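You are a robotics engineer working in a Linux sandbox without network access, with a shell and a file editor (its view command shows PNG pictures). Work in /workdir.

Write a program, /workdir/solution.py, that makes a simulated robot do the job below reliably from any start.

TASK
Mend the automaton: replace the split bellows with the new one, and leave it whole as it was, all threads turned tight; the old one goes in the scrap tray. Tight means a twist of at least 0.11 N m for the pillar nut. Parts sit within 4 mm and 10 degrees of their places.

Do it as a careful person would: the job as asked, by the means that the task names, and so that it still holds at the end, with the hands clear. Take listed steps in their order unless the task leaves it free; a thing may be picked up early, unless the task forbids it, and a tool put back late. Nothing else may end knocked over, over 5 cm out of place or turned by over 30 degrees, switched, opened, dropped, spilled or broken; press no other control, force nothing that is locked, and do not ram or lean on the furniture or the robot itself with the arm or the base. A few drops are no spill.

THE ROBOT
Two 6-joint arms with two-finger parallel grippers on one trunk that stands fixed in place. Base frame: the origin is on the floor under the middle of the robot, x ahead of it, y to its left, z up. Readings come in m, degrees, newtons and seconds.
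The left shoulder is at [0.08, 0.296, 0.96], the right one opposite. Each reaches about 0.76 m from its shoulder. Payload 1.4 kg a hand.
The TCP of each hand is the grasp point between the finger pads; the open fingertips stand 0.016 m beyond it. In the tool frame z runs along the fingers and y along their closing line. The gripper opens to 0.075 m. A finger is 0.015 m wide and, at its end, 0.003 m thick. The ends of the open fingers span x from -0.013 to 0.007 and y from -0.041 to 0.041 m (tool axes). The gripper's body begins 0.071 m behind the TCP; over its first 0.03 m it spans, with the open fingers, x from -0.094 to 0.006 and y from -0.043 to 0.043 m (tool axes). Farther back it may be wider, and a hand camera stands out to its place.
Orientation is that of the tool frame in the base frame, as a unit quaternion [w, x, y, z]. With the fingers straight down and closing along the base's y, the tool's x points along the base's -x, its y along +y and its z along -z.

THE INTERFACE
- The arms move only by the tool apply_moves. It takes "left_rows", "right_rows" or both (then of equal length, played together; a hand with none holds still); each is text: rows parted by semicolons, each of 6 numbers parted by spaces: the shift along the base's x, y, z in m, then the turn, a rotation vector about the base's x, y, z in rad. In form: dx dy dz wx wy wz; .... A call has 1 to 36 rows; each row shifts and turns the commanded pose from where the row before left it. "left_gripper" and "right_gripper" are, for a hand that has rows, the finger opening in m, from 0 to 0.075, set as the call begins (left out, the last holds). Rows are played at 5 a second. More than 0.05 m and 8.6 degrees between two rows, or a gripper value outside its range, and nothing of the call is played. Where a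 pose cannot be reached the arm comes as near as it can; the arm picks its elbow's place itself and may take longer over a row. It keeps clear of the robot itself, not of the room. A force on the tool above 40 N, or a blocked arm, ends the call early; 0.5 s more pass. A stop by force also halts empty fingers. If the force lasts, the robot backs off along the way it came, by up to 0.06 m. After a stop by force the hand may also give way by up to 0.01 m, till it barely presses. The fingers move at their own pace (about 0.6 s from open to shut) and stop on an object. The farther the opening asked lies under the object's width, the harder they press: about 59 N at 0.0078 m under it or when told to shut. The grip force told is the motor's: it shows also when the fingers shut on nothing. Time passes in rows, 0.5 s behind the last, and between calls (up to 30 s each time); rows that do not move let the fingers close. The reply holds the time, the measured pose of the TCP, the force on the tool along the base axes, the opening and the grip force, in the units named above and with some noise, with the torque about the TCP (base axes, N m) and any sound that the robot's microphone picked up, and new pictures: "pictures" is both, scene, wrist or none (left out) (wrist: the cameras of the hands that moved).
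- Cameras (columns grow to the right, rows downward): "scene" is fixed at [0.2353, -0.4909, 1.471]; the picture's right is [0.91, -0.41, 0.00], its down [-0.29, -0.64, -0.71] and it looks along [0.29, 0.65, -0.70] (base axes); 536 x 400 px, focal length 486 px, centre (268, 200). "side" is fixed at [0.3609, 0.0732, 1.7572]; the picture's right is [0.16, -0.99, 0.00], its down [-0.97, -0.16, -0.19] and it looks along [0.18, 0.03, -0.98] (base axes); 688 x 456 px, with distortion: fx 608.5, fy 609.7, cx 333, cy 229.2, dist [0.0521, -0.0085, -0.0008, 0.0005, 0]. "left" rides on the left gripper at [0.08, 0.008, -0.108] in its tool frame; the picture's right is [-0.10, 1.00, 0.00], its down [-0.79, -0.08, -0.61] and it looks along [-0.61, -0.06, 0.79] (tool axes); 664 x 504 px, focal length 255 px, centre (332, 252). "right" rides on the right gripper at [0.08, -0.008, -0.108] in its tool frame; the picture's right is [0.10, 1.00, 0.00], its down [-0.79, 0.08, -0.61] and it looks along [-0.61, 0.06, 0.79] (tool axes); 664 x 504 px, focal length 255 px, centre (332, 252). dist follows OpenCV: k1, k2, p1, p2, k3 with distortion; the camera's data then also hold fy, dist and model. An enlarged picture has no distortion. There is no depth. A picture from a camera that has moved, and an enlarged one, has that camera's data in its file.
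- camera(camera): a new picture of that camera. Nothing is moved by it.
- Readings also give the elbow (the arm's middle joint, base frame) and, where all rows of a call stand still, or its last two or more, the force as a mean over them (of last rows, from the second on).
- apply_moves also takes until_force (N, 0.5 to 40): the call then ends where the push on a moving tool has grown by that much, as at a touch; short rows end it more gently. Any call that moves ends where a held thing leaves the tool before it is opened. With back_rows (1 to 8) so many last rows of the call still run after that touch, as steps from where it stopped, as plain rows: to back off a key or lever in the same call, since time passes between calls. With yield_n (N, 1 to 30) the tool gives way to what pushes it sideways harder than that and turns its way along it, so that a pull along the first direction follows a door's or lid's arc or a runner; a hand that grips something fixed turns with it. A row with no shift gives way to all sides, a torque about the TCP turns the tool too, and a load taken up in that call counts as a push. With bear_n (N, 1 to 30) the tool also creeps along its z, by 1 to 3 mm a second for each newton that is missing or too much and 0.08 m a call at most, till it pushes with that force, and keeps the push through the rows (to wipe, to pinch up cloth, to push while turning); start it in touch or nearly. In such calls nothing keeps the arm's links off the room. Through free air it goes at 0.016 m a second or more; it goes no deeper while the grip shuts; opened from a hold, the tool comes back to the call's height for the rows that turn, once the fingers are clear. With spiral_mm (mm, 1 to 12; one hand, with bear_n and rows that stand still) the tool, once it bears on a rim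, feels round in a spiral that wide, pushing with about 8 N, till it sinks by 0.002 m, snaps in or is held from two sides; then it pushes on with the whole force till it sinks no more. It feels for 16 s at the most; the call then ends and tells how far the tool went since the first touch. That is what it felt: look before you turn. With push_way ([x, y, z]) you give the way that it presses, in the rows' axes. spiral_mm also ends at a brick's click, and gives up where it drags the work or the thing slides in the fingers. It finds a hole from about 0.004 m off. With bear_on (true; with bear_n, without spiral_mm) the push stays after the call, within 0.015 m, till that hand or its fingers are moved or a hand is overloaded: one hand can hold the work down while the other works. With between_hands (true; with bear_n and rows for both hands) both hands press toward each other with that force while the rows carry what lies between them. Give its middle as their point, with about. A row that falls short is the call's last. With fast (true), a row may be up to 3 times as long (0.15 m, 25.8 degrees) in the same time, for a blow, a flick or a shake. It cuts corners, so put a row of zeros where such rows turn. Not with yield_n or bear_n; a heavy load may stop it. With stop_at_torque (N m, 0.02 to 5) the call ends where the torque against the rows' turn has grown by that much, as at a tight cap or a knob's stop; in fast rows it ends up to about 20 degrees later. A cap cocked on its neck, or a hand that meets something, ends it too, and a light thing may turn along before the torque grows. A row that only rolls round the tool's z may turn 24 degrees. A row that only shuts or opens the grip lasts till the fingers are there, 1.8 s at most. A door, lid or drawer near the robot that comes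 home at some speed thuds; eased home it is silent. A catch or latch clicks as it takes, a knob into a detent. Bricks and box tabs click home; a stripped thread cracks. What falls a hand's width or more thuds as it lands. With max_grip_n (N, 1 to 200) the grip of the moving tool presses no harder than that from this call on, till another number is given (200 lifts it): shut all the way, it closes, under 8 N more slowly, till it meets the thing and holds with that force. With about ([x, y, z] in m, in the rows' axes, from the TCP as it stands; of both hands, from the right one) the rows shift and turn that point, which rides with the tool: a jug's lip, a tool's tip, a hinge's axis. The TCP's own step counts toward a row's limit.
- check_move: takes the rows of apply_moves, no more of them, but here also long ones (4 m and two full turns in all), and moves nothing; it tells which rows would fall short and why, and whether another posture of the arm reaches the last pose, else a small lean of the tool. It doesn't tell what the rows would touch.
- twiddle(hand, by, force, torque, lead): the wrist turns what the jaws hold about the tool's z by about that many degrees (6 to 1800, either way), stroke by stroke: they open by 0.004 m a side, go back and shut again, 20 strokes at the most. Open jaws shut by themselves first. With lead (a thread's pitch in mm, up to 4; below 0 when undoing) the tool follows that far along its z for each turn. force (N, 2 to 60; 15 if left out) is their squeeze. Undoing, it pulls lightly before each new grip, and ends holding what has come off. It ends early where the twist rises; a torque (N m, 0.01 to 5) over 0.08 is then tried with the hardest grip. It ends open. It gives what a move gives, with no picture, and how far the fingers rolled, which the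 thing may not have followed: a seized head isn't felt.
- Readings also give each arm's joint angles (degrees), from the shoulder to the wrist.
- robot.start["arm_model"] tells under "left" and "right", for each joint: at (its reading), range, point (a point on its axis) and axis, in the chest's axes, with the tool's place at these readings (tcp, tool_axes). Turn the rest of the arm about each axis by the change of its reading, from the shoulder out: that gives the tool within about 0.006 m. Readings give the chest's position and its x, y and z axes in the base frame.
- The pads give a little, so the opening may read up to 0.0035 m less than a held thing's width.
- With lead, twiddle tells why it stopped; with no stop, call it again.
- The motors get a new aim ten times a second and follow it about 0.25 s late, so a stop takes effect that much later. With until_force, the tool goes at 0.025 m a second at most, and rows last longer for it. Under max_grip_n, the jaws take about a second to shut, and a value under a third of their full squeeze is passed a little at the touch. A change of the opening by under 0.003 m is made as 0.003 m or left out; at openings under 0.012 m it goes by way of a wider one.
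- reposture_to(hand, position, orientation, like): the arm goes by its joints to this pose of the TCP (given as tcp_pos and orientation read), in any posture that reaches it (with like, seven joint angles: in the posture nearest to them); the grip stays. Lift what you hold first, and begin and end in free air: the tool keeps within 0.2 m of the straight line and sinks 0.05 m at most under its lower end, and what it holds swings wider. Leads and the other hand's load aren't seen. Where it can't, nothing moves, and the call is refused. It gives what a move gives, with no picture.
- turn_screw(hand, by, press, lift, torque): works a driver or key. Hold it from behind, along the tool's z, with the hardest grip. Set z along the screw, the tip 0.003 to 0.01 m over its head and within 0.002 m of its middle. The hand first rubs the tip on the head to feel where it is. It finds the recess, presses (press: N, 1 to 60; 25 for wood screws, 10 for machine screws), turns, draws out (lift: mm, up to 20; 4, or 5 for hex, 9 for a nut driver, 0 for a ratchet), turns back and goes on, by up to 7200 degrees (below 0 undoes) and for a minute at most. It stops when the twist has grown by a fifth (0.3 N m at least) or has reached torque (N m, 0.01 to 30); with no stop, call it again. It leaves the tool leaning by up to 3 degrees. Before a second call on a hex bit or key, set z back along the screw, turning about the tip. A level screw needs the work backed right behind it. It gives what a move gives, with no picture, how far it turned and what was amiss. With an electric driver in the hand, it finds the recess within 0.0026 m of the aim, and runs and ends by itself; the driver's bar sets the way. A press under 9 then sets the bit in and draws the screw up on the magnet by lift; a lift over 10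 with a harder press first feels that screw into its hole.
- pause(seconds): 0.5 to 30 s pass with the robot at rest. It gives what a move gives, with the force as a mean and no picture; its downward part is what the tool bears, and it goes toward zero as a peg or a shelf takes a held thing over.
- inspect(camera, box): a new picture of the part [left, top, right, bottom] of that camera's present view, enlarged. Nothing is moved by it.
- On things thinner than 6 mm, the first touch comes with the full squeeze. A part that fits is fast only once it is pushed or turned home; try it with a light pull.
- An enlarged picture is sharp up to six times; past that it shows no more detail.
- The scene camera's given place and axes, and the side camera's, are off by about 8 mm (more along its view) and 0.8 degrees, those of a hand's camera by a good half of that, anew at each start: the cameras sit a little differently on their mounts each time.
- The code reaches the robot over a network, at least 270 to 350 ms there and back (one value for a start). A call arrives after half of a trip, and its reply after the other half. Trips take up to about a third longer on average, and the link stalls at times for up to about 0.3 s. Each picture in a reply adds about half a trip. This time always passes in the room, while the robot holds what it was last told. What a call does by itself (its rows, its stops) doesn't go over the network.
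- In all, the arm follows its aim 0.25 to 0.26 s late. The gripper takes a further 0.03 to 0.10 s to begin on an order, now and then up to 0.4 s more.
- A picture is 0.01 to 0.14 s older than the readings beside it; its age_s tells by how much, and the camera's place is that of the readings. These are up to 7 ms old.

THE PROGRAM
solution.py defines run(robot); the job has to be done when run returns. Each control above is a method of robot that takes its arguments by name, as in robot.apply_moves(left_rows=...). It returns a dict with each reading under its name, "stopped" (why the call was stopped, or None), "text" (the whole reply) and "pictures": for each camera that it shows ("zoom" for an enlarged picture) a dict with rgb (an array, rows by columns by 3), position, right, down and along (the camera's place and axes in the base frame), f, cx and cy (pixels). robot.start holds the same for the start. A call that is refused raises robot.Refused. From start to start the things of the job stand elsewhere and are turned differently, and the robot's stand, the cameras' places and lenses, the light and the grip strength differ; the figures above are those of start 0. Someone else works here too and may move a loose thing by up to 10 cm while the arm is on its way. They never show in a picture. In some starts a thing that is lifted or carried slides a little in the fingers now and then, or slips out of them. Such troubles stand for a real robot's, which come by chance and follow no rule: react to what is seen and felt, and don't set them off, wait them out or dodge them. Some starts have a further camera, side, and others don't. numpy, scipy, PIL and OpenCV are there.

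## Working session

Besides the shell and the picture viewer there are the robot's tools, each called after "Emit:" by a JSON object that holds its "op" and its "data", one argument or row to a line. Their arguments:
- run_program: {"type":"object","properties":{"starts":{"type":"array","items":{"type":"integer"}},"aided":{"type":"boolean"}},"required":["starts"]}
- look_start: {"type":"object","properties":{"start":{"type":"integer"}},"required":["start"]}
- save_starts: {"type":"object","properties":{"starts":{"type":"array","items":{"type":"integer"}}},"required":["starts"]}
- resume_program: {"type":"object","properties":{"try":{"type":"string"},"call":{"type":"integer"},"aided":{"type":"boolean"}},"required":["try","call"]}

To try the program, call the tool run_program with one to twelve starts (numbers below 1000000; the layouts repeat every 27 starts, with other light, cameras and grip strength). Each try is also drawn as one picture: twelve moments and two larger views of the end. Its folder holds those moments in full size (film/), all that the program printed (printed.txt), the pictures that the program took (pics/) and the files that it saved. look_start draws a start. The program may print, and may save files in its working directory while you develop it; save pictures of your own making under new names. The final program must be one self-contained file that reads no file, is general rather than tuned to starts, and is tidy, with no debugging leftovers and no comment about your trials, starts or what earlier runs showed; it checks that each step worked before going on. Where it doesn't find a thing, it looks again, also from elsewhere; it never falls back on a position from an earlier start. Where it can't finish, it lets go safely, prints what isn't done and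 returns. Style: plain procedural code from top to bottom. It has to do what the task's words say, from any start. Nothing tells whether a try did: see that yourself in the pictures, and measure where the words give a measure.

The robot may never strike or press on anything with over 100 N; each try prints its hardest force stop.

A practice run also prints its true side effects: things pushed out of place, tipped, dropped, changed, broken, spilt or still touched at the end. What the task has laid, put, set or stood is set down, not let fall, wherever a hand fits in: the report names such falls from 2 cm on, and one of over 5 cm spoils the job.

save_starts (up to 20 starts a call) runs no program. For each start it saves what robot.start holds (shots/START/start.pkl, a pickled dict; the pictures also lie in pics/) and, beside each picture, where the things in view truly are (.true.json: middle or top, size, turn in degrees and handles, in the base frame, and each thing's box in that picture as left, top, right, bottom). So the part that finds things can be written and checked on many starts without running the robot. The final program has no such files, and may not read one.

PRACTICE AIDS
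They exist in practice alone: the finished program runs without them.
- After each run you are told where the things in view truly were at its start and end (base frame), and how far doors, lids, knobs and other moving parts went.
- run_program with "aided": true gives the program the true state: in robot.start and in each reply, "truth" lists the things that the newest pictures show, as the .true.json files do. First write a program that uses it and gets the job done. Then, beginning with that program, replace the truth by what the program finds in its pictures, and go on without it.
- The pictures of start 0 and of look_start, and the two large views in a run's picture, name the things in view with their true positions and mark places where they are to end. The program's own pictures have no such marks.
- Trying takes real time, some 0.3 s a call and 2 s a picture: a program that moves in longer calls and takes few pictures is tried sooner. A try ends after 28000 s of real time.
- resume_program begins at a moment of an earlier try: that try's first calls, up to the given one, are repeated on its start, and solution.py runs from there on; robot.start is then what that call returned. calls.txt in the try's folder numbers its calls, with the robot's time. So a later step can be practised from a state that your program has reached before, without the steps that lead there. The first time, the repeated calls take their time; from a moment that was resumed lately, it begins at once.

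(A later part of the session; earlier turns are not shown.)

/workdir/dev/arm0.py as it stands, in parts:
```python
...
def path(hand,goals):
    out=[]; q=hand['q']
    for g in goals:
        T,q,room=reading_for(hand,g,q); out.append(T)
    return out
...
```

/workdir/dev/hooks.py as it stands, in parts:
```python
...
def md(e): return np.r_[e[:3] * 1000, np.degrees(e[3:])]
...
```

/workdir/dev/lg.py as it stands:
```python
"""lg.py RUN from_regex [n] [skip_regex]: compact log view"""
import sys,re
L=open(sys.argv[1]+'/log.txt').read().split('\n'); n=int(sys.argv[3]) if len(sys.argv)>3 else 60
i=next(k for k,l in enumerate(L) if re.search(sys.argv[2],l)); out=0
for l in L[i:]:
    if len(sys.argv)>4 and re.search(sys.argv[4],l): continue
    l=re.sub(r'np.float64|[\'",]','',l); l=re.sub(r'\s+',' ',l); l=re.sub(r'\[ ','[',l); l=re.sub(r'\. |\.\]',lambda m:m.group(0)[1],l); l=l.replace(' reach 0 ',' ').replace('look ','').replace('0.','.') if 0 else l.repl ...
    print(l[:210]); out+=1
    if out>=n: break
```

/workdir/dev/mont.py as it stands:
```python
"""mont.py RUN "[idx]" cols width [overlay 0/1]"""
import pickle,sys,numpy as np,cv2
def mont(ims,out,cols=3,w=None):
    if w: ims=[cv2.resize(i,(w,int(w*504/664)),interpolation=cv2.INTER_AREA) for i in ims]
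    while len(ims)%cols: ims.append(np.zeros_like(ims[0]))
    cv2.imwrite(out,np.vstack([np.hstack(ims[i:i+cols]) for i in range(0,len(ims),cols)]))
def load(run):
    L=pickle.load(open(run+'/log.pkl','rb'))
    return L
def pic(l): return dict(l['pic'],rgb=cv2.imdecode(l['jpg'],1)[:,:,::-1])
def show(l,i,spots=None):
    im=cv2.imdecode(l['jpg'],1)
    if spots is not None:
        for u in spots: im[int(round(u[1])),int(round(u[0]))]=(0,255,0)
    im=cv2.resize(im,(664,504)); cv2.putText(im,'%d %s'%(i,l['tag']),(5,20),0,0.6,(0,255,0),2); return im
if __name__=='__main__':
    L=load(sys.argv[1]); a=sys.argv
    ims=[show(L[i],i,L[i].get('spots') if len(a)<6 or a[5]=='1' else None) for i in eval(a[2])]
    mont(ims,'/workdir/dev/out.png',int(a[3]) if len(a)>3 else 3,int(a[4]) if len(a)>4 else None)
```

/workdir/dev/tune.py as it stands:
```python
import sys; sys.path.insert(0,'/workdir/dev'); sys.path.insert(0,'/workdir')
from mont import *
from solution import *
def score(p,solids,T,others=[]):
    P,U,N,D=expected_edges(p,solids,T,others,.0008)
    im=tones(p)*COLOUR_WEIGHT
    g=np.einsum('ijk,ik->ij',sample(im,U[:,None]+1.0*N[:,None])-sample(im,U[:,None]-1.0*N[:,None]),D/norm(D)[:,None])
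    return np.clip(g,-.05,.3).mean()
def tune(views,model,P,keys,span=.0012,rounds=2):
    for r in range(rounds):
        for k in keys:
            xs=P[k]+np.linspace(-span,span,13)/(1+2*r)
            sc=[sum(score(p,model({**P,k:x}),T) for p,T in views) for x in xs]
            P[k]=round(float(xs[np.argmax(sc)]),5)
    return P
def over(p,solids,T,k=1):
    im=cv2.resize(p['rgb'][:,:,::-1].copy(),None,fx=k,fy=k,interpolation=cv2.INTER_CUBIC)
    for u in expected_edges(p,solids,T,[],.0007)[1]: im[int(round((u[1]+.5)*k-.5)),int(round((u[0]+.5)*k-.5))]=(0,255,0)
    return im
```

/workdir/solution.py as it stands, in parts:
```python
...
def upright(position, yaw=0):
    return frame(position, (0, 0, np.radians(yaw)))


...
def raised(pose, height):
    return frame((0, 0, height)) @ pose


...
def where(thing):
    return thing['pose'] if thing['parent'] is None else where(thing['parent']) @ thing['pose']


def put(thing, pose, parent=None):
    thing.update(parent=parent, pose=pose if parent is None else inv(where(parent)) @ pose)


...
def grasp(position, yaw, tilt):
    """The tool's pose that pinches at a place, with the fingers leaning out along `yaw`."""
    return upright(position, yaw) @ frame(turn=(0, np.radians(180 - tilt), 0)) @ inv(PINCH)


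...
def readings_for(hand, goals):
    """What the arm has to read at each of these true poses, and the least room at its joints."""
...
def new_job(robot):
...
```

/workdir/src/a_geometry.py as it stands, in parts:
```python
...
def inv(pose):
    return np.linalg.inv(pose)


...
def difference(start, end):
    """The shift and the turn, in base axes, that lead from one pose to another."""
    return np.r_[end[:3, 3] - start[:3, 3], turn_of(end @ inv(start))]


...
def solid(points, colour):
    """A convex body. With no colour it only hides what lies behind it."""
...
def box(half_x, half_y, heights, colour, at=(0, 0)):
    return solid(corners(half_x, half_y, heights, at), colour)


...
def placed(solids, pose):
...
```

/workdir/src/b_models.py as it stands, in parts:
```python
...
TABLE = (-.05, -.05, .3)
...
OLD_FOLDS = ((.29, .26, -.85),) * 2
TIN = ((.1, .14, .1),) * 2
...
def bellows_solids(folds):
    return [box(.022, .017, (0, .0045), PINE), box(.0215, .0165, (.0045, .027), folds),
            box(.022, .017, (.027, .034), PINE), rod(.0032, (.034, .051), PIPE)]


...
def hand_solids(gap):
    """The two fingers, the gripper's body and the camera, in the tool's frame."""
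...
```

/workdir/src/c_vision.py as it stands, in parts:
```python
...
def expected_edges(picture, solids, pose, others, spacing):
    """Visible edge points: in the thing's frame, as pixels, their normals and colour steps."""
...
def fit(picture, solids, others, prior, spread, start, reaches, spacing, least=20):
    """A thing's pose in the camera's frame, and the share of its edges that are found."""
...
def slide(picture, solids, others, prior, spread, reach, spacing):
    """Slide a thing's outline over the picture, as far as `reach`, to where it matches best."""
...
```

View /workdir/dev/out.png

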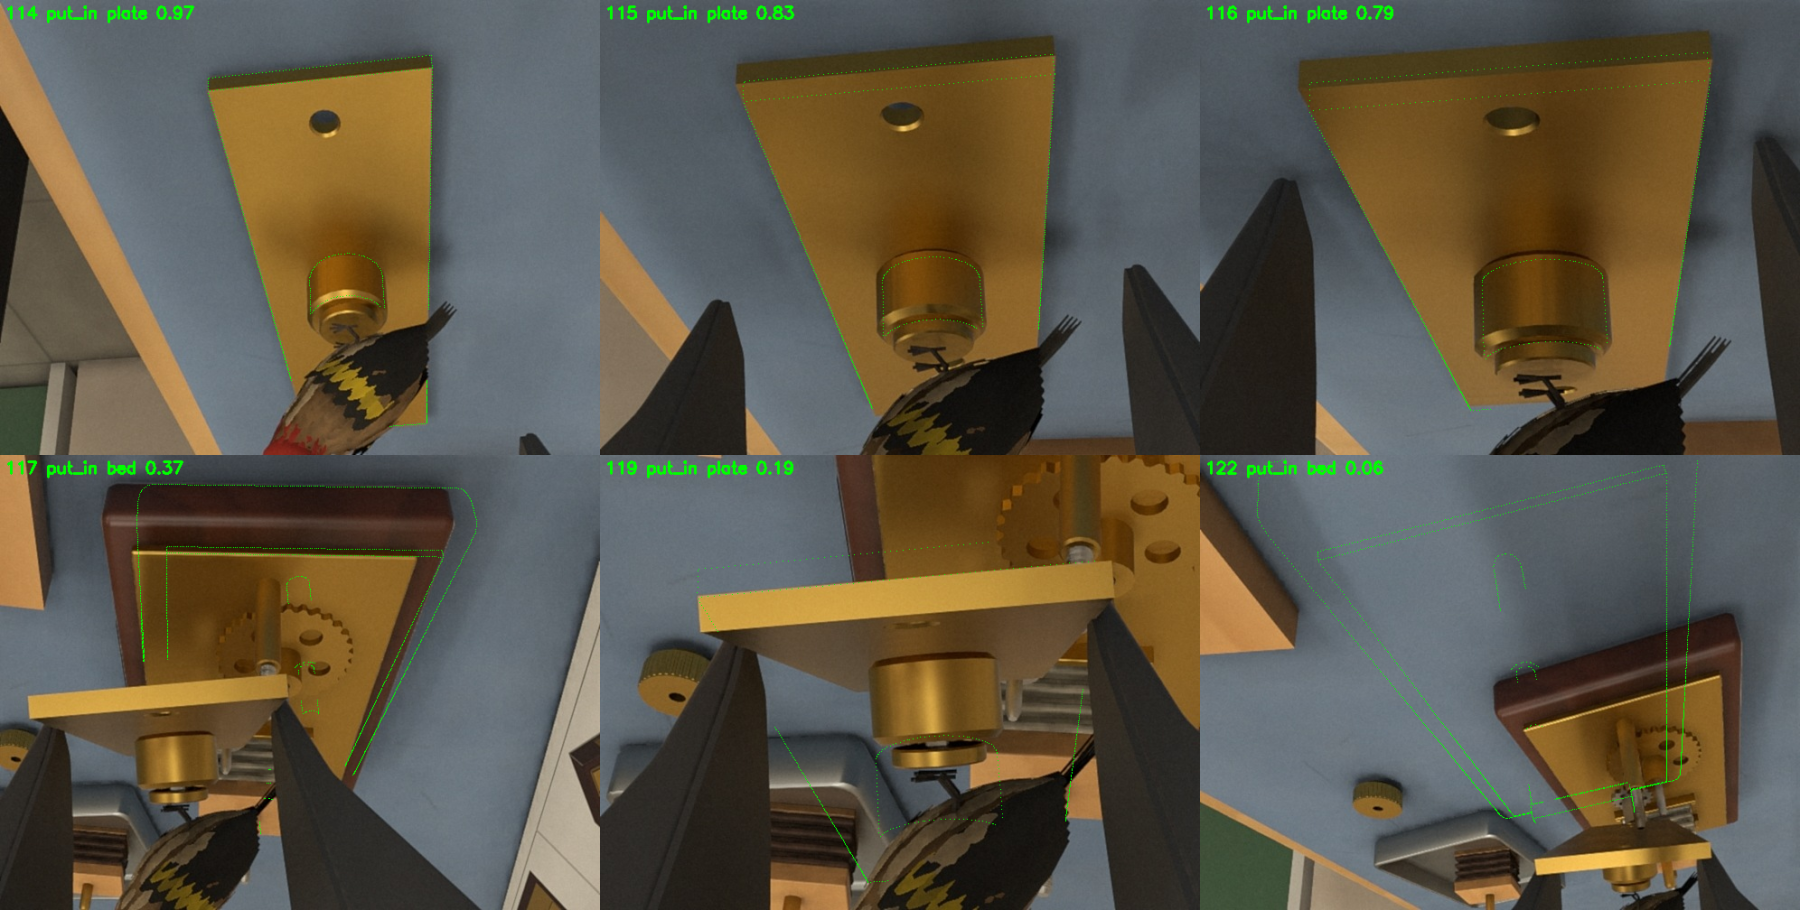

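```bash
cd /workdir && ls runs/014_start1 && cat dev/t_plan.py && python3 - <<'E'
import pickle
s=pickle.load(open('shots/0/start.pkl','rb'))
print(s['arm_model']['left'])
E
python3 dev/lg.py runs/014_start1 "screw_on left" 175 "bed q" | cut -c1-170 | awk '!/^ sink|^ lift/' | cut -c1-150 | tail -n 95
```

```text
calls.txt
ck_0.pkl
ck_1.pkl
ck_2.pkl
ck_3.pkl
ck_4.pkl
ck_5.pkl
ck_6.pkl
ck_7.pkl
film
film.png
log.pkl
log.txt
pics
printed.txt
solution.py
import sys,json,glob,time; sys.path.insert(0,'dev')
from tune import *
import solution
solution.say=lambda *a: None
def tp(T,n):
    t=[t for t in T if t['name']==n and 'centre' in t]
    return upright(np.r_[t[0]['centre'][:2],.74],t[0]['yaw']+90) if t else None
def desc(pose): return '%4.0f/%2.0f'%(yaw_of(pose),np.degrees(np.arccos(-pose[2,2])))
for s in range(int(sys.argv[1]),20,2):
    d=pickle.load(open(f'shots/{s}/start.pkl','rb')); T=sum([json.load(open(f))['things'] for f in glob.glob(f'shots/{s}/pics/*.true.json')],[])
    B,N,TR=tp(T,'movement bed'),tp(T,'new bellows'),tp(T,'scrap tray'); t0=time.time()
    job=new_job(type('r',(),dict(start=d))); L,R=job['hands']; th=job['things']; put(th['bed'],B)
    new=add_thing(job,'new bellows',bellows_solids(NEW_FOLDS),N,home=th['old bellows']['home'],**BELLOWS)
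    line='%2d bed %s new %s'%(s,B[:2,3],N[:2,3])
    def tryit(f):
        try: return f()
        except Mishap as e: return 'FAIL'
    for n in ('left nut','right nut'):
        tryit(lambda: plan_strokes(job,L,th[n])); line+=' %s %s %s'%(n[0],th[n]['tilts'],np.round(th[n].get('ends',0)))
    for n in ('left nut','right nut'): put(th[n],frame((0,0,0)))
    line+=' plate '+tryit(lambda: desc(choose_hold(job,L,th['plate'],())))
    put(th['plate'],frame())
    o=th['old bellows']; line+=' old '+tryit(lambda: desc(where(o)@choose_hold(job,R,o,[TR@upright((0,0,.004),y) for y in ANY_YAW])))
    put(o,frame())
    line+=' new '+tryit(lambda: desc(N@choose_hold(job,L,new,[B@new['home']@upright((0,0,0),y) for y in (0,180)])))
    print(line,'%.0fs'%(time.time()-t0),flush=True)
{'at': [12.37, 8.37, 0.01, 95.66, 76.79, 89.49, 12.37], 'range': [[-148.0, 173.0], [-88.0, 118.0], [0.0, 0.0], [2.0, 175.0], [-88.0, 88.0], [2.0, 178.0], [-118.0, 118.0]], 'point': [[0.06, 0.3, -0.0409], [0.0795, 0.2957, 0.0], [0.0795, 0.2957, 0.0], [0.1171, 0.2875, 0.2612], [0.3634, 0.2334, 0.26], [0.401, 0.2252, 0.1855], [0.3619, 0.2335, 0.1507]], 'axis': [[0.0, 0.0, -1.0], [0.2143, 0.9768, 0.0], [0.0, 0.0, 0.0], [0.2143, 0.9768, 0.0], [0.2143, 0.9768, 0.0], [0.9767, -0.2142, -0.0142], [0.0158, 0.0057, 0.9999]], 'slides': [False, False, False, False, False, False, False], 'tcp': [0.3158, 0.2327, 0.0204], 'tool_axes': [[-0.9999, 0.0001, 0.0158], [0.0, 1.0, -0.0057], [-0.0158, -0.0057, -0.9999]]}
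MISHAP the left nut wont go into its place
 TR [(pillar nu [0.429 0.101 0.83] -114.0 2) (pillar nu [0.518 -0.057 0.747] -119.0 0) (movement [0.428 0.039 0.779] -90.0 0)]
===== screw_on left nut 857.9
 #133 l left nut q 0.98 [0.2 -0.1 -0.1 -0.1 -0 -0.1]
 TR [(pillar nu [0.431 0.1 0.856] -114.0 2) (pillar nu [0.518 -0.057 0.747] -119.0 0) (movement [0.428 0.039 0.779] -90.0 0)]
 #135 l left nut q 0.91 [-0.1 0.1 0.1 0 -0.1 -0.1]
 TR [(pillar nu [0.43 0.099 0.837] -114.0 2) (pillar nu [0.518 -0.057 0.747] -119.0 0) (movement [0.428 0.039 0.779] -90.0 0)]
 aim t 867.2 pinch [-1 62.2 94.4] yaw -30 lag [-0.6 1.3 1 ] F [1.4 -1.4 -0.2] Tz -0.01 gap 0.0237 thing [-0.5 62 82.6 0.1 -0 -15.1] 
 wiggle t 877.1 pinch [0.9 61.9 89.4] yaw -30 lag [-2.1 2.4 -4 ] F [1.3 -0.6 2.0] Tz -0.02 gap 0.0237 thing [1.3 61.7 77.6 0.1 -0.1 -15.5] 
 wiggle t 880.8 pinch [1 61.7 89.4] yaw -30 lag [-2.2 2.5 -4 ] F [2.3 -0.5 3.1] Tz -0.03 gap 0.0237 thing [1.4 61.5 77.6 -0.1 -0 -15.5] 
 wiggle t 884.7 pinch [1.7 60.2 89.8] yaw -30 lag [-2.8 4.1 -4.4] F [7.5 -3.3 1.4] Tz -0.04 gap 0.0237 thing [2.2 60 78 0.1 -0.5 -15.5] 
 wiggle t 888.4 pinch [2.3 60.4 89.5] yaw -30 lag [-3.4 3.8 -4.1] F [-2.3 0.7 1.7] Tz -0.05 gap 0.0237 thing [2.8 60.1 77.8 -0.2 -0.6 -15.4] 
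MISHAP the left nut wont go into its place
 TR [(pillar nu [0.428 0.101 0.83] -114.0 2) (pillar nu [0.518 -0.057 0.747] -119.0 0) (movement [0.428 0.039 0.779] -90.0 0)]
===== screw_on left nut 892.8
 #139 l left nut q 0.98 [0.1 -0.1 -0.1 -0.1 0.1 0 ]
 TR [(pillar nu [0.43 0.1 0.854] -114.0 2) (pillar nu [0.518 -0.057 0.747] -119.0 0) (movement [0.428 0.039 0.779] -90.0 0)]
 #141 l left nut q 0.92 [-0.1 0.1 0.1 0.1 -0.1 -0 ]
 TR [(pillar nu [0.43 0.1 0.835] -114.0 2) (pillar nu [0.518 -0.057 0.747] -119.0 0) (movement [0.428 0.039 0.779] -90.0 0)]
 aim t 902.2 pinch [-0.7 62.2 95 ] yaw -30 lag [-0.9 0.4 1.3] F [0.6 -1.0 0.3] Tz 0.02 gap 0.0237 thing [-0.3 62 83.3 -0 -0.1 -15.1] 
 open t 916.3 pinch [-1.4 61.5 80.5] yaw -30 lag [-0.2 0.6 -1.1] F [-1.6 0.9 0.3] Tz 0.01 gap 0.0318 thing [-1.9 61.1 69.3 0 0.4 -15.4] 
 round t 947.3 pinch [-0.2 61.8 81.7] yaw 54 lag [-0.9 3.7 0.2] F [-0.4 1.3 0.8] Tz 0.01 gap 0.0318 thing [0 62 69.3 -0 0 0 ] 
 #153 l left nut q 0.99 [-0.5 -0.4 0.5 0.6 -0.8 -0.1]
 rise 5.51 (thought 5.00)
 TR [(pillar nu [0.428 0.101 0.816] -113.0 0) (pillar nu [0.518 -0.057 0.747] -119.0 0) (movement [0.428 0.039 0.779] -90.0 0)]
 cw t 960.1 pinch [-2.3 62.7 80.6] yaw -56 lag [2.3 -0.6 0.2] F [-1.0 0.4 -0.5] Tz 0.13 gap 0.0229 thing [0 62 68.8 -0 0 0 ] 
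 cw t 967.9 pinch [-0.9 61.7 79.5] yaw -56 lag [0.9 0.3 1.1] F [2.7 -2.8 0.8] Tz 0.08 gap 0.0241 thing [0 62 68.6 -0 0 0 ] 
 cw t 974.7 pinch [-1.6 62.9 80.2] yaw -56 lag [1.6 -0.8 0.1] F [-7.2 4.1 1.5] Tz 0.09 gap 0.0229 thing [0 62 68.3 -0 0 0 ] 
 cw t 981.8 pinch [-1.7 61.8 79.5] yaw -56 lag [1.7 0.3 0.6] F [-4.1 1.6 0.0] Tz 0.08 gap 0.0241 thing [0 62 68.1 -0 0 0 ] 
 cw t 988.9 pinch [-1.5 62.8 79.9] yaw -56 lag [1.5 -0.7 -0.1] F [-1.8 0.6 1.1] Tz 0.01 gap 0.0233 thing [0 62 67.8 -0 0 0 ] 
 cw t 996.3 pinch [-1.2 61.6 78.7] yaw -56 lag [1.2 0.6 0.9] F [-1.8 1.0 1.8] Tz 0.07 gap 0.0237 thing [0 62 67.6 -0 0 0 ] 
 cw t 1003.3 pinch [-0.7 63 78.8] yaw -56 lag [0.7 -0.9 0.6] F [3.7 -2.9 1.2] Tz 0.09 gap 0.0241 thing [0 62 67.3 -0 0 0 ] 
 cw t 1010.4 pinch [-1 63.2 78.9] yaw -56 lag [1 -1.1 0.2] F [1.1 -1.3 3.4] Tz 0.07 gap 0.0229 thing [0 62 67.1 -0 0 0 ] 
 cw t 1017.0 pinch [-2.2 62.3 79.1] yaw -56 lag [2.2 -0.1 -0.2] F [6.1 -4.3 1.0] Tz 0.09 gap 0.0244 thing [0 62 66.9 -0 0 0 ] 
 #155 l left nut q 1.00 [-0 0.1 -0.6 0 0.1 0 ]
 rise 2.76 (thought 3.31)
 TR [(pillar nu [0.428 0.101 0.814] -8.0 0) (pillar nu [0.518 -0.057 0.747] -119.0 0) (movement [0.428 0.039 0.779] -90.0 0)]
 cw t 1025.4 pinch [-1.9 63 78.5] yaw -56 lag [1.9 -1 -0.5] F [-6.3 2.6 0.1] Tz 0.09 gap 0.0229 thing [0 62 66.1 -0 0 0 ] 
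 cw t 1032.3 pinch [-1.7 62 77.9] yaw -56 lag [1.8 0.2 -0.1] F [4.5 -2.7 1.4] Tz 0.08 gap 0.0241 thing [0 62 65.8 -0 0 0 ] 
 cw t 1039.7 pinch [-0.9 62 77 ] yaw -56 lag [0.9 0.1 0.5] F [5.8 -3.7 1.0] Tz 0.11 gap 0.0233 thing [0 62 65.6 -0 0 0 ] 
 cw t 1046.8 pinch [-1.6 63.1 76.8] yaw -55 lag [1.6 -1 0.5] F [-8.5 2.5 -0.3] Tz 0.12 gap 0.0237 thing [0 62 65.3 -0 0 0 ] 
 cw t 1054.0 pinch [-1.8 62.8 76.9] yaw -56 lag [1.8 -0.7 0.1] F [0.2 0.3 2.2] Tz 0.09 gap 0.0241 thing [0 62 65.1 -0 0 0 ] 
 cw t 1060.8 pinch [-1.4 63 75.1] yaw -56 lag [1.4 -0.8 1.7] F [-4.5 2.4 0.5] Tz 0.12 gap 0.0229 thing [0 62 64.8 -0 0 0 ] 
 cw t 1068.0 pinch [-2.2 62.3 75.8] yaw -56 lag [2.2 -0.2 0.8] F [-5.6 2.9 0.0] Tz 0.11 gap 0.0241 thing [0 62 64.6 -0 0 0 ] 
 cw t 1075.5 pinch [-1.7 61.5 75.4] yaw -56 lag [1.7 0.6 0.9] F [1.2 0.4 0.5] Tz 0.07 gap 0.0229 thing [0 62 64.3 -0 0 0 ] 
 cw t 1082.7 pinch [-1.9 63.6 74.7] yaw -55 lag [1.9 -1.4 1.6] F [1.3 -1.4 3.0] Tz 0.11 gap 0.0241 thing [0 62 64.3 -0 0 0 ] 
 #157 l left nut q 1.00 [-0.3 -0.1 0.3 -0.2 -0.1 -0.1]
 rise 0.86 (thought 0.56)
 TR [(pillar nu [0.429 0.101 0.812] 87.0 0) (pillar nu [0.518 -0.057 0.747] -119.0 0) (movement [0.428 0.039 0.779] -90.0 0)]
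 cw t 1091.3 pinch [-2.7 62.3 75.2] yaw -56 lag [2.7 -0.1 1.1] F [6.4 -2.5 0.6] Tz 0.07 gap 0.0237 thing [0 62 64.3 -0 0 0 ] 
 cw t 1098.3 pinch [-0.9 62.5 75.4] yaw -55 lag [0.9 -0.4 0.9] F [-5.7 2.8 1.5] Tz 0.2 gap 0.0229 thing [0 62 64.3 -0 0 0 ] 
STOP stopped in row 7 (left hand): the torque grew by the amount asked; the commanded pose is now the measured one []
 cw t 1104.0 pinch [-1.8 61.8 73.9] yaw 20 lag [0 0 0] F [0.8 0.3 -0.1] Tz -0.06 gap 0.0229 thing [0 62 64.3 -0 0 0 ] 
 #159 l left nut q 1.00 [0 0.1 0 -0.2 -0.1 0.1]
 rise 0.14 (thought 0.12)
 TR [(pillar nu [0.429 0.101 0.811] -137.0 0) (pillar nu [0.518 -0.057 0.747] -119.0 0) (movement [0.428 0.039 0.779] -90.0 0)]
 tight t 1110.5 pinch [-0.7 60.9 77.5] yaw 53 lag [0.7 1.1 -1.2] F [1.2 -1.6 1.3] Tz 0.25 gap 0.0237 thing [0 62 64.3 -0 0 0 ] 
 tight t 1111.9 pinch [-0.6 61 77.3] yaw 49 lag [0.6 0.9 -1 ] F [-0.7 -0.2 0.1] Tz 0.25 gap 0.0237 thing [0 62 64.3 -0 0 0 ] 
 tight t 1113.4 pinch [-0.8 60.3 77.6] yaw 46 lag [0.8 1.7 -1.2] F [4.8 -3.2 1.6] Tz 0.18 gap 0.0241 thing [0 62 64.3 -0 0 0 ] 
 tight t 1114.9 pinch [-0 61.6 77.4] yaw 43 lag [0 0.4 -1.1] F [1.1 -1.5 0.8] Tz 0.24 gap 0.0241 thing [0 62 64.3 -0 0 0 ] 
 tight t 1116.4 pinch [0.2 61.9 77.2] yaw 40 lag [-0.3 0 -0.9] F [0.3 0.0 0.4] Tz 0.23 gap 0.0241 thing [0 62 64.3 -0 0 0 ] 
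 tight t 1117.8 pinch [0.3 61.8 77.1] yaw 37 lag [-0.2 0.2 -0.7] F [0.1 0.4 0.3] Tz 0.16 gap 0.0241 thing [0 62 64.3 -0 0 0 ] 
 tight t 1119.3 pinch [0.6 61.6 77.1] yaw 34 lag [-0.6 0.4 -0.8] F [1.9 -0.9 0.2] Tz 0.14 gap 0.0237 thing [0 62 64.3 -0 0 0 ] 
 tight t 1120.8 pinch [0.8 61.7 77.1] yaw 31 lag [-0.8 0.2 -0.8] F [0.3 0.2 0.2] Tz 0.07 gap 0.0237 thing [0 62 64.3 -0 0 0 ] 
 tight t 1122.2 pinch [1.1 62.2 76.9] yaw 28 lag [-1.1 -0.1 -0.5] F [1.0 -0.8 -0.2] Tz 0.07 gap 0.0233 thing [0 62 64.3 -0 0 0 ] 
 tight t 1123.7 pinch [1.3 62.6 76.7] yaw 24 lag [-1.3 -0.5 -0.4] F [1.4 -1.6 0.7] Tz -0.04 gap 0.0229 thing [0 62 64.3 -0 0 0 ] 
 tight t 1125.2 pinch [1.6 62.3 76.9] yaw 21 lag [-1.6 -0.2 -0.6] F [-0.7 1.4 -0.7] Tz 0.03 gap 0.0226 thing [0 62 64.3 -0 0 0 ] 
 tight t 1127.2 pinch [1.8 62.3 76.7] yaw 19 lag [-1.8 -0.1 -0.4] F [-2.0 1.1 0.3] Tz 0.18 gap 0.0222 thing [0 62 64.3 -0 0 0 ] 
 tight t 1128.7 pinch [1.9 61.7 76.8] yaw 17 lag [-1.8 0.5 -0.4] F [1.5 -0.9 1.6] Tz 0.3 gap 0.0222 thing [0 62 64.3 -0 0 0 ] 
 tight t 1130.1 pinch [2.1 61.8 76.8] yaw 14 lag [-2.1 0.4 -0.5] F [1.4 -0.6 0.5] Tz 0.32 gap 0.0222 thing [0 62 64.3 -0 0 0 ] 
 #162 l left nut q 0.87 [-1.5 0.1 1.6 -0.8 0.9 0.8]
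 TR [(pillar nu [0.429 0.101 0.811] -143.0 0) (pillar nu [0.518 -0.057 0.747] -119.0 0) (movement [0.428 0.039 0.779] -91.0 0)]
CHECKPOINT 7 call 603 wall 1647
===== screw_on right nut 1133.4
MISHAP the hand cant get at the right nut
 TR [(pillar nu [0.429 0.101 0.811] -143.0 0) (pillar nu [0.518 -0.057 0.747] -119.0 0) (movement [0.428 0.039 0.779] -91.0 0)]
 #164 l right nut q 0.13 [-0.5 0 -0.2 -0.6 0 -2.5]
 #165 l right nut q 0.98 reach 0.02 [8.2 3.3 6.8 -1.1 -1.5 -0.3]
===== screw_on right nut 1140.4
MISHAP the hand cant get at the right nut
 TR [(pillar nu [0.429 0.101 0.811] -143.0 0) (pillar nu [0.518 -0.057 0.747] -119.0 0) (movement [0.428 0.039 0.779] -91.0 0)]
 #167 l right nut q 0.16 [2.1 -1.7 -2.3 0.7 0.4 6.3]
 #168 l right nut q 0.97 reach 0.02 [4 -3.4 5.6 -1 -1.5 -0.4]
===== screw_on right nut 1147.2
MISHAP the hand cant get at the right nut
 TR [(pillar nu [0.429 0.101 0.811] -143.0 0) (pillar nu [0.518 -0.057 0.747] -119.0 0) (movement [0.428 0.039 0.779] -91.0 0)]
 #170 l right nut q 0.12 [1.9 -2.2 -2.1 -0.6 0.2 0 ]
 #171 l right nut q 0.98 reach 0.02 [6 -3.7 5.3 -0.2 -0.5 -1 ]
===== screw_on right nut 1154.2
MISHAP the hand cant get at the right nut
 TR [(pillar nu [0.429 0.101 0.811] -143.0 0) (pillar nu [0.518 -0.057 0.747] -119.0 0) (movement [0.428 0.039 0.779] -91.0 0)]
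STOP None [left hand out of reach approached as far as the arm can: row 3 (row 3: joint 4 at its end (1 is at the shoulder); short by 0.004 m and 0.0 
GAVE UP the left arm was stopped on its way
END wall 1673
```

```bash
cd /workdir && cat dev/tune.py && cat > dev/t_plate.py <<'E'
import sys,json,glob,time; sys.path.insert(0,'dev')
from tune import *
import solution
solution.say=lambda *a: None
d=pickle.load(open('shots/0/start.pkl','rb'))
job=new_job(type('r',(),dict(start=d))); L,R=job['hands']; th=job['things']
for bx in (.43,.48,.53):
  for by in (.04,.09,.14):
    put(th['bed'],upright((bx,by,.74))); P=where(th['plate']); line='%.2f %.2f'%(bx,by)
    for name,yaw,opts in (('C',-90,[(t,-.004-.055*np.tan(np.radians(t))) for t in (0,5,10,15,20,25,30)]),('A',-90,[(t,.05) for t in (0,10,20,30)]),('B',90,[(t,.03) for t in (0,-10,-20,-30)])):
        line+=' | '+name
        for t,y in opts:
            g=P@grasp((0,y,.004),yaw,t)
            line+=' %3.0f'%readings_for(L,[g,raised(g,.04)])[1]
    print(line)
E
python3 dev/t_plate.py; python3 - <<'E'
import json,glob
for s in range(20):
    T=sum([json.load(open(f))['things'] for f in glob.glob(f'/workdir/shots/{s}/pics/*.true.json')],[])
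    g=lambda n:[t for t in T if t['name']==n and 'centre' in t][:1]
    print(s,*['%s %s %4.0f'%(n[:5],t['centre'][:2],t['yaw']) for n in ('movement bed','new bellows','finch rest','scrap tray') for t in g(n)])
print([t for t in T if t['name'] in('clockwork finch','finch rest','top plate','scrap tray')][:4])
E
```

```text
import sys; sys.path.insert(0,'/workdir/dev'); sys.path.insert(0,'/workdir')
from mont import *
from solution import *
def score(p,solids,T,others=[]):
    P,U,N,D=expected_edges(p,solids,T,others,.0008)
    im=tones(p)*COLOUR_WEIGHT
    g=np.einsum('ijk,ik->ij',sample(im,U[:,None]+1.0*N[:,None])-sample(im,U[:,None]-1.0*N[:,None]),D/norm(D)[:,None])
    return np.clip(g,-.05,.3).mean()
def tune(views,model,P,keys,span=.0012,rounds=2):
    for r in range(rounds):
        for k in keys:
            xs=P[k]+np.linspace(-span,span,13)/(1+2*r)
            sc=[sum(score(p,model({**P,k:x}),T) for p,T in views) for x in xs]
            P[k]=round(float(xs[np.argmax(sc)]),5)
    return P
def over(p,solids,T,k=1):
    im=cv2.resize(p['rgb'][:,:,::-1].copy(),None,fx=k,fy=k,interpolation=cv2.INTER_CUBIC)
    for u in expected_edges(p,solids,T,[],.0007)[1]: im[int(round((u[1]+.5)*k-.5)),int(round((u[0]+.5)*k-.5))]=(0,255,0)
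    return im
0.43 0.04 | C  17  23  28  33  38  42  48 | A  24  33  40  47 | B   1   5   8  10
0.43 0.09 | C  24  28  32  36  40  44  48 | A  29  35  40  45 | B   8  12  15  19
0.43 0.14 | C  29  31  34  37  40  43  47 | A  32  36  39  39 | B  15  19  23  27
0.48 0.04 | C  -1   8  16  22  27  33  38 | A  15  24  32  39 | B   4   7  10  12
0.48 0.09 | C  14  19  23  27  31  35  39 | A  21  27  33  37 | B  10  14  17  20
0.48 0.14 | C  20  24  27  30  33  36  39 | A  25  29  32  34 | B  16  20  24  27
0.53 0.04 | C  -1  -1  -1  -1  -1  -1  18 | A  -1   6  19  28 | B   6   9  12  14
0.53 0.09 | C  -1  -1  -1  10  17  22  27 | A   5  15  22  27 | B  12  15  18  21
0.53 0.14 | C   4   9  14  18  21  25  28 | A  13  19  22  25 | B  18  21  24  27
0 movem [0.53, 0.14]  -90 new b [0.635, 0.173]  129 finch [0.554, 0.423]  -87 scrap [0.476, -0.131]  -54
1 movem [0.43, 0.04]  -90 new b [0.566, -0.008]  123 finch [0.399, 0.261] -116 scrap [0.48, -0.212]  -68
2 movem [0.43, 0.04]  -90 new b [0.495, 0.216]    3 finch [0.412, 0.282] -106 scrap [0.422, -0.25]  -74
3 movem [0.43, 0.14]  -90 new b [0.567, 0.299]   65 finch [0.329, 0.31]  -92 scrap [0.355, -0.166]  -65
4 movem [0.53, 0.14]  -90 new b [0.602, 0.292] -114 finch [0.41, 0.369]  -85 scrap [0.499, -0.168] -106
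5 movem [0.48, 0.09]  -90 new b [0.361, 0.256]  106 finch [0.504, 0.279] -125 scrap [0.492, -0.16] -101
6 movem [0.43, 0.09]  -90 new b [0.473, 0.292]  116 finch [0.289, 0.312] -117 scrap [0.456, -0.204]  -64
7 movem [0.53, 0.09]  -90 new b [0.592, 0.312]  -82 finch [0.511, 0.305] -105 scrap [0.44, -0.134] -113
8 movem [0.43, 0.09]  -90 new b [0.504, 0.235]   10 finch [0.381, 0.249] -121 scrap [0.521, -0.211]  -66
9 movem [0.53, 0.04]  -90 new b [0.573, 0.282] -100 finch [0.422, 0.129]  -96 scrap [0.431, -0.142]  -78
10 movem [0.43, 0.09]  -90 new b [0.547, 0.197]   46 finch [0.286, 0.286]  -56 scrap [0.455, -0.169]  -59
11 movem [0.53, 0.09]  -90 new b [0.554, 0.278] -132 finch [0.368, 0.216]  -94 scrap [0.461, -0.135] -103
12 movem [0.53, 0.09]  -90 new b [0.668, 0.172] -118 finch [0.558, 0.326]  -74 scrap [0.576, -0.166]  -64
13 movem [0.43, 0.09]  -90 new b [0.526, 0.229] -100 finch [0.313, 0.206]  -84 scrap [0.458, -0.12] -104
14 movem [0.53, 0.09]  -90 new b [0.425, 0.155]   -8 finch [0.502, 0.367]  -72 scrap [0.537, -0.128]  -88
15 movem [0.43, 0.04]  -90 new b [0.489, 0.236]   23 finch [0.333, 0.2]  -73 scrap [0.416, -0.211]  -57
16 movem [0.48, 0.04]  -90 new b [0.554, 0.184]   12 finch [0.472, 0.285] -117 scrap [0.374, -0.266] -129
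17 movem [0.48, 0.09]  -90 new b [0.619, 0.119]  -32 finch [0.514, 0.298] -121 scrap [0.542, -0.224] -114
18 movem [0.48, 0.04]  -90 new b [0.5, 0.167]  159 finch [0.468, 0.275] -104 scrap [0.444, -0.298]  -73
19 movem [0.48, 0.04]  -90 new b [0.501, 0.22] -157 finch [0.468, 0.316] -113 scrap [0.38, -0.275] -128
[{'name': 'top plate', 'centre': [0.48, 0.04, 0.809], 'size': [0.145, 0.046, 0.018], 'yaw': -90.0, 'tilt': 0, 'foot_top_z': [0.8, 0.818], 'box': [263, 214, 355, 279]}, {'name': 'clockwork finch', 'centre': [0.481, 0.052, 0.837], 'size': [0.022, 0.054, 0.061], 'yaw': -90.0, 'tilt': 0, 'foot_top_z': [0.806, 0.867], 'box': [292, 223, 313, 247]}, {'name': 'scrap tray', 'centre': [0.38, -0.275, 0.751], 'size': [0.13, 0.1, 0.022], 'yaw': -128.0, 'tilt': 0, 'foot_top_z': [0.74, 0.762], 'box': [447, 346, 511, 451]}, {'name': 'finch rest', 'centre': [0.468, 0.316, 0.749], 'size': [0.09, 0.06, 0.018], 'yaw': -113.0, 'tilt': 0, 'foot_top_z': [0.74, 0.758]}]
```

```bash
cd /workdir && python3 - <<'E'
import sys; sys.path.insert(0,'dev')
from mont import *
ims=[]
for r,idx in (('014_start1',[73,74]),('014_start9',[74,79])):
    L=load('runs/'+r); ims+=[show(L[i],i,L[i].get('spots')) for i in idx]
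mont(ims,'dev/out.png',2)
E
grep -h "STOP" runs/014_start*/log.txt | cut -c1-420; grep -n "short by" -r runs/014_start0/calls.txt | head -3 | cut -c1-600; tail -n 3 runs/014_start0/calls.txt | cut -c1-300
```

```text
STOP None ['left hand out of reach, approached as far as the arm can: row 5 (row 5: joint 4 at its end (1 is at the shoulder); short by 0.026 m and 0.0 degrees)']
STOP None ['left hand out of reach, approached as far as the arm can: row 1 (row 1: joint 4 at its end (1 is at the shoulder); short by 0.006 m and 0.0 degrees)']
STOP stopped in row 4 (left hand): the held thing left the tool; the commanded pose is now the measured one []
STOP stopped in row 7 (left hand): the torque grew by the amount asked; the commanded pose is now the measured one []
STOP None ['left hand out of reach, approached as far as the arm can: row 3 (row 3: joint 4 at its end (1 is at the shoulder); short by 0.004 m and 0.0 degrees)']
STOP None ['left hand out of reach, approached as far as the arm can: row 5 (row 5: joint 4 at its end (1 is at the shoulder); short by 0.021 m and 0.0 degrees)']
STOP None ['left hand out of reach, approached as far as the arm can: row 1 (row 1: joint 4 at its end (1 is at the shoulder); short by 0.006 m and 0.0 degrees)']
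238 500.5 s apply_moves
239 501.6 s apply_moves
240 506.7 s apply_moves
```

View /workdir/dev/out.png

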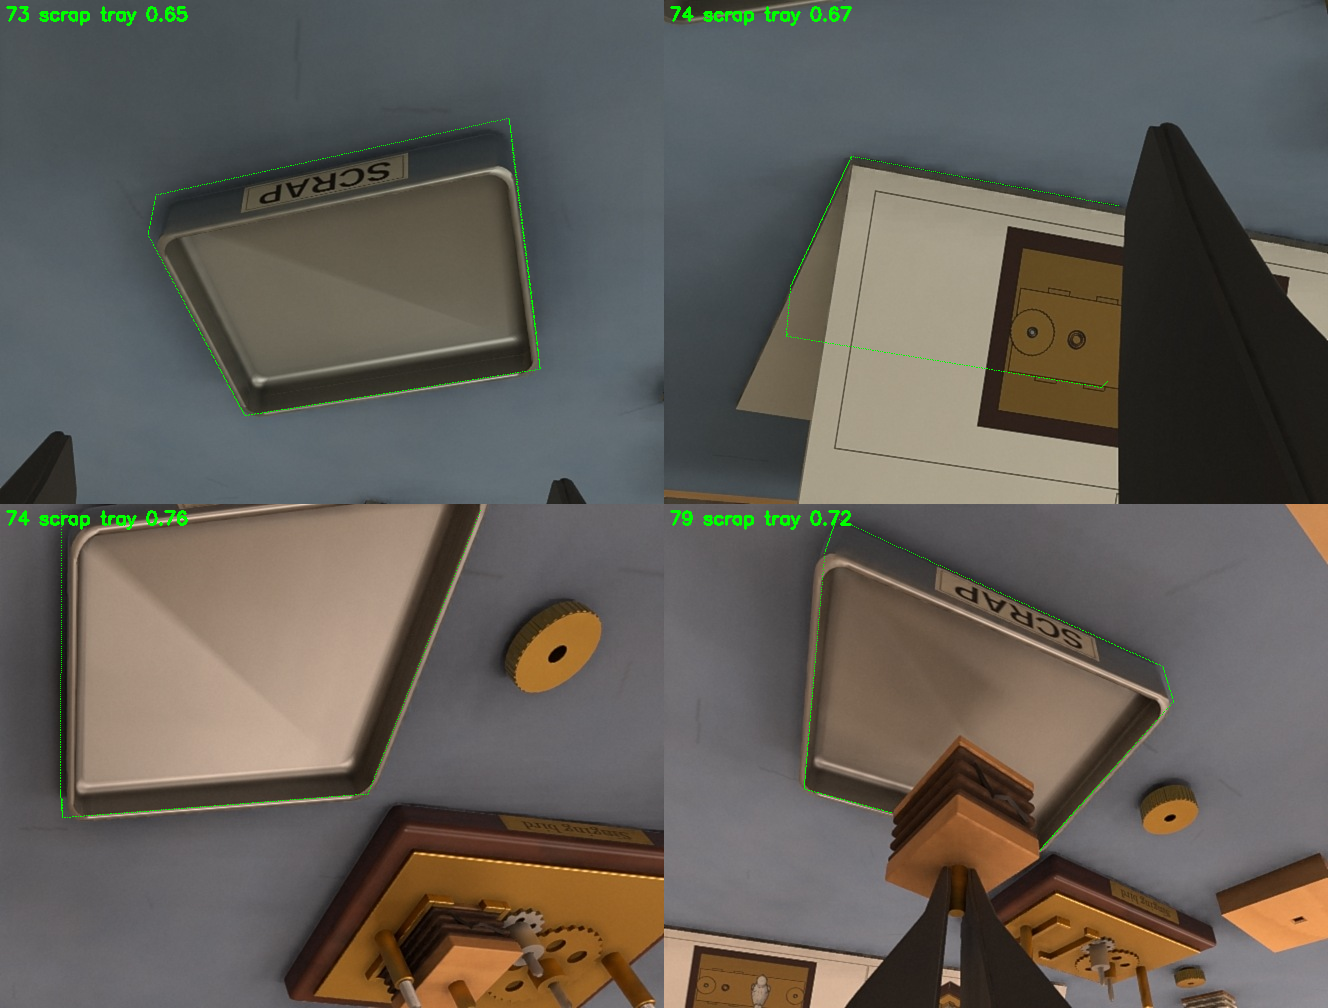

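```bash
cd /workdir && cat > dev/t_tray.py <<'E'
import sys; sys.path.insert(0,'dev')
from tune import *
def rim(hx,hy,r,z0=.0205):
    return solid([(a*(hx-r+r*np.cos(t)),b*(hy-r+r*np.sin(t)),z) for a in(-1,1) for b in(-1,1) for t in np.radians([0,30,60,90]) for z in (z0,.022)],TIN)
def model(P): return [rim(P['hx'],P['hy'],P['r']),box(.06,.045,(0,.0205),(TABLE,TABLE))]
P=dict(hx=.0655,hy=.0505,r=.01)
V=[]
for r in ('014_start1','014_start9'):
    L=load('runs/'+r)
    V+=[(r,i,l) for i,l in enumerate(L) if l.get('thing')=='tray']
ims=[]
for r,i,l in V:
    p=pic(l); others=placed(hand_solids(l['gap']),l['mount']); out=[]
    if l['things']['old bellows'][1]=='right': others+=placed(bellows_solids(OLD_FOLDS),l['mount']@inv(l['true'])@l['things']['old bellows'][0])
    for hx,hy in ((.065,.05),(.066,.051),(.064,.049)):
        S=model(dict(P,hx=hx,hy=hy)); sp=.00165; spread=np.repeat((.02,.1),3)
        st=slide(p,S,others,l['prior'],spread,.02,2*sp)[0]
        pose,q=fit(p,S,others,l['prior'],spread,st,np.array([2.2,1.4,.7,.4])*sp,sp,80); out.append(q)
        if hx==.065: ims.append(show(l,i,expected_edges(p,S,pose,others,.0007)[1])); n=len(expected_edges(p,S,pose,others,sp)[0]); d=difference(l['prior'],pose)
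    print(r,i,'old %.2f'%l['quality'],np.round(out,2),n,md(d).round(1))
mont(ims[:2]+ims[-4:],'dev/out.png',3,500)
E
python3 dev/t_tray.py
```

```text
014_start1 73 old 0.65 [0.87 0.88 0.86] 325 [-1.7 -4.8 16.5  0.6 -0.7 -0.1]
014_start1 74 old 0.67 [0.63 0.61 0.62] 245 [  4.4 -15.2   3.7   2.9   2.2   0.8]
014_start1 75 old 0.34 [0.46 0.46 0.47] 276 [-19.7   1.5   5.2   3.2  -0.9  -0.7]
014_start1 78 old 0.64 [0.85 0.84 0.75] 329 [-5.8 -8.2 17.2  0.1 -0.7 -0.2]
014_start1 79 old 0.65 [0.6  0.59 0.59] 321 [  0.9 -15.2  14.    1.5  -2.6  -0. ]
014_start1 80 old 0.32 [0.4  0.42 0.49] 330 [-20.4  -3.   13.9   2.3  -0.7  -0.6]
014_start1 83 old 0.82 [0.84 0.86 0.85] 279 [ 4.  -3.1  9.   1.1 -1.3 -0.7]
014_start1 87 old 0.71 [0.84 0.87 0.8 ] 227 [-5.3 -8.6  2.4 -0.1 -0.5 -0.5]
014_start9 74 old 0.76 [0.66 0.81 0.79] 254 [-2.7 -0.8  3.7  1.3  3.4  2.3]
014_start9 78 old 0.54 [0.9  0.89 0.89] 219 [-1.  -1.1  8.5  0.8  1.7  1.4]
014_start9 79 old 0.72 [0.88 0.9  0.86] 225 [ 0.7 -2.4 12.4  0.2  0.8  0.6]
```

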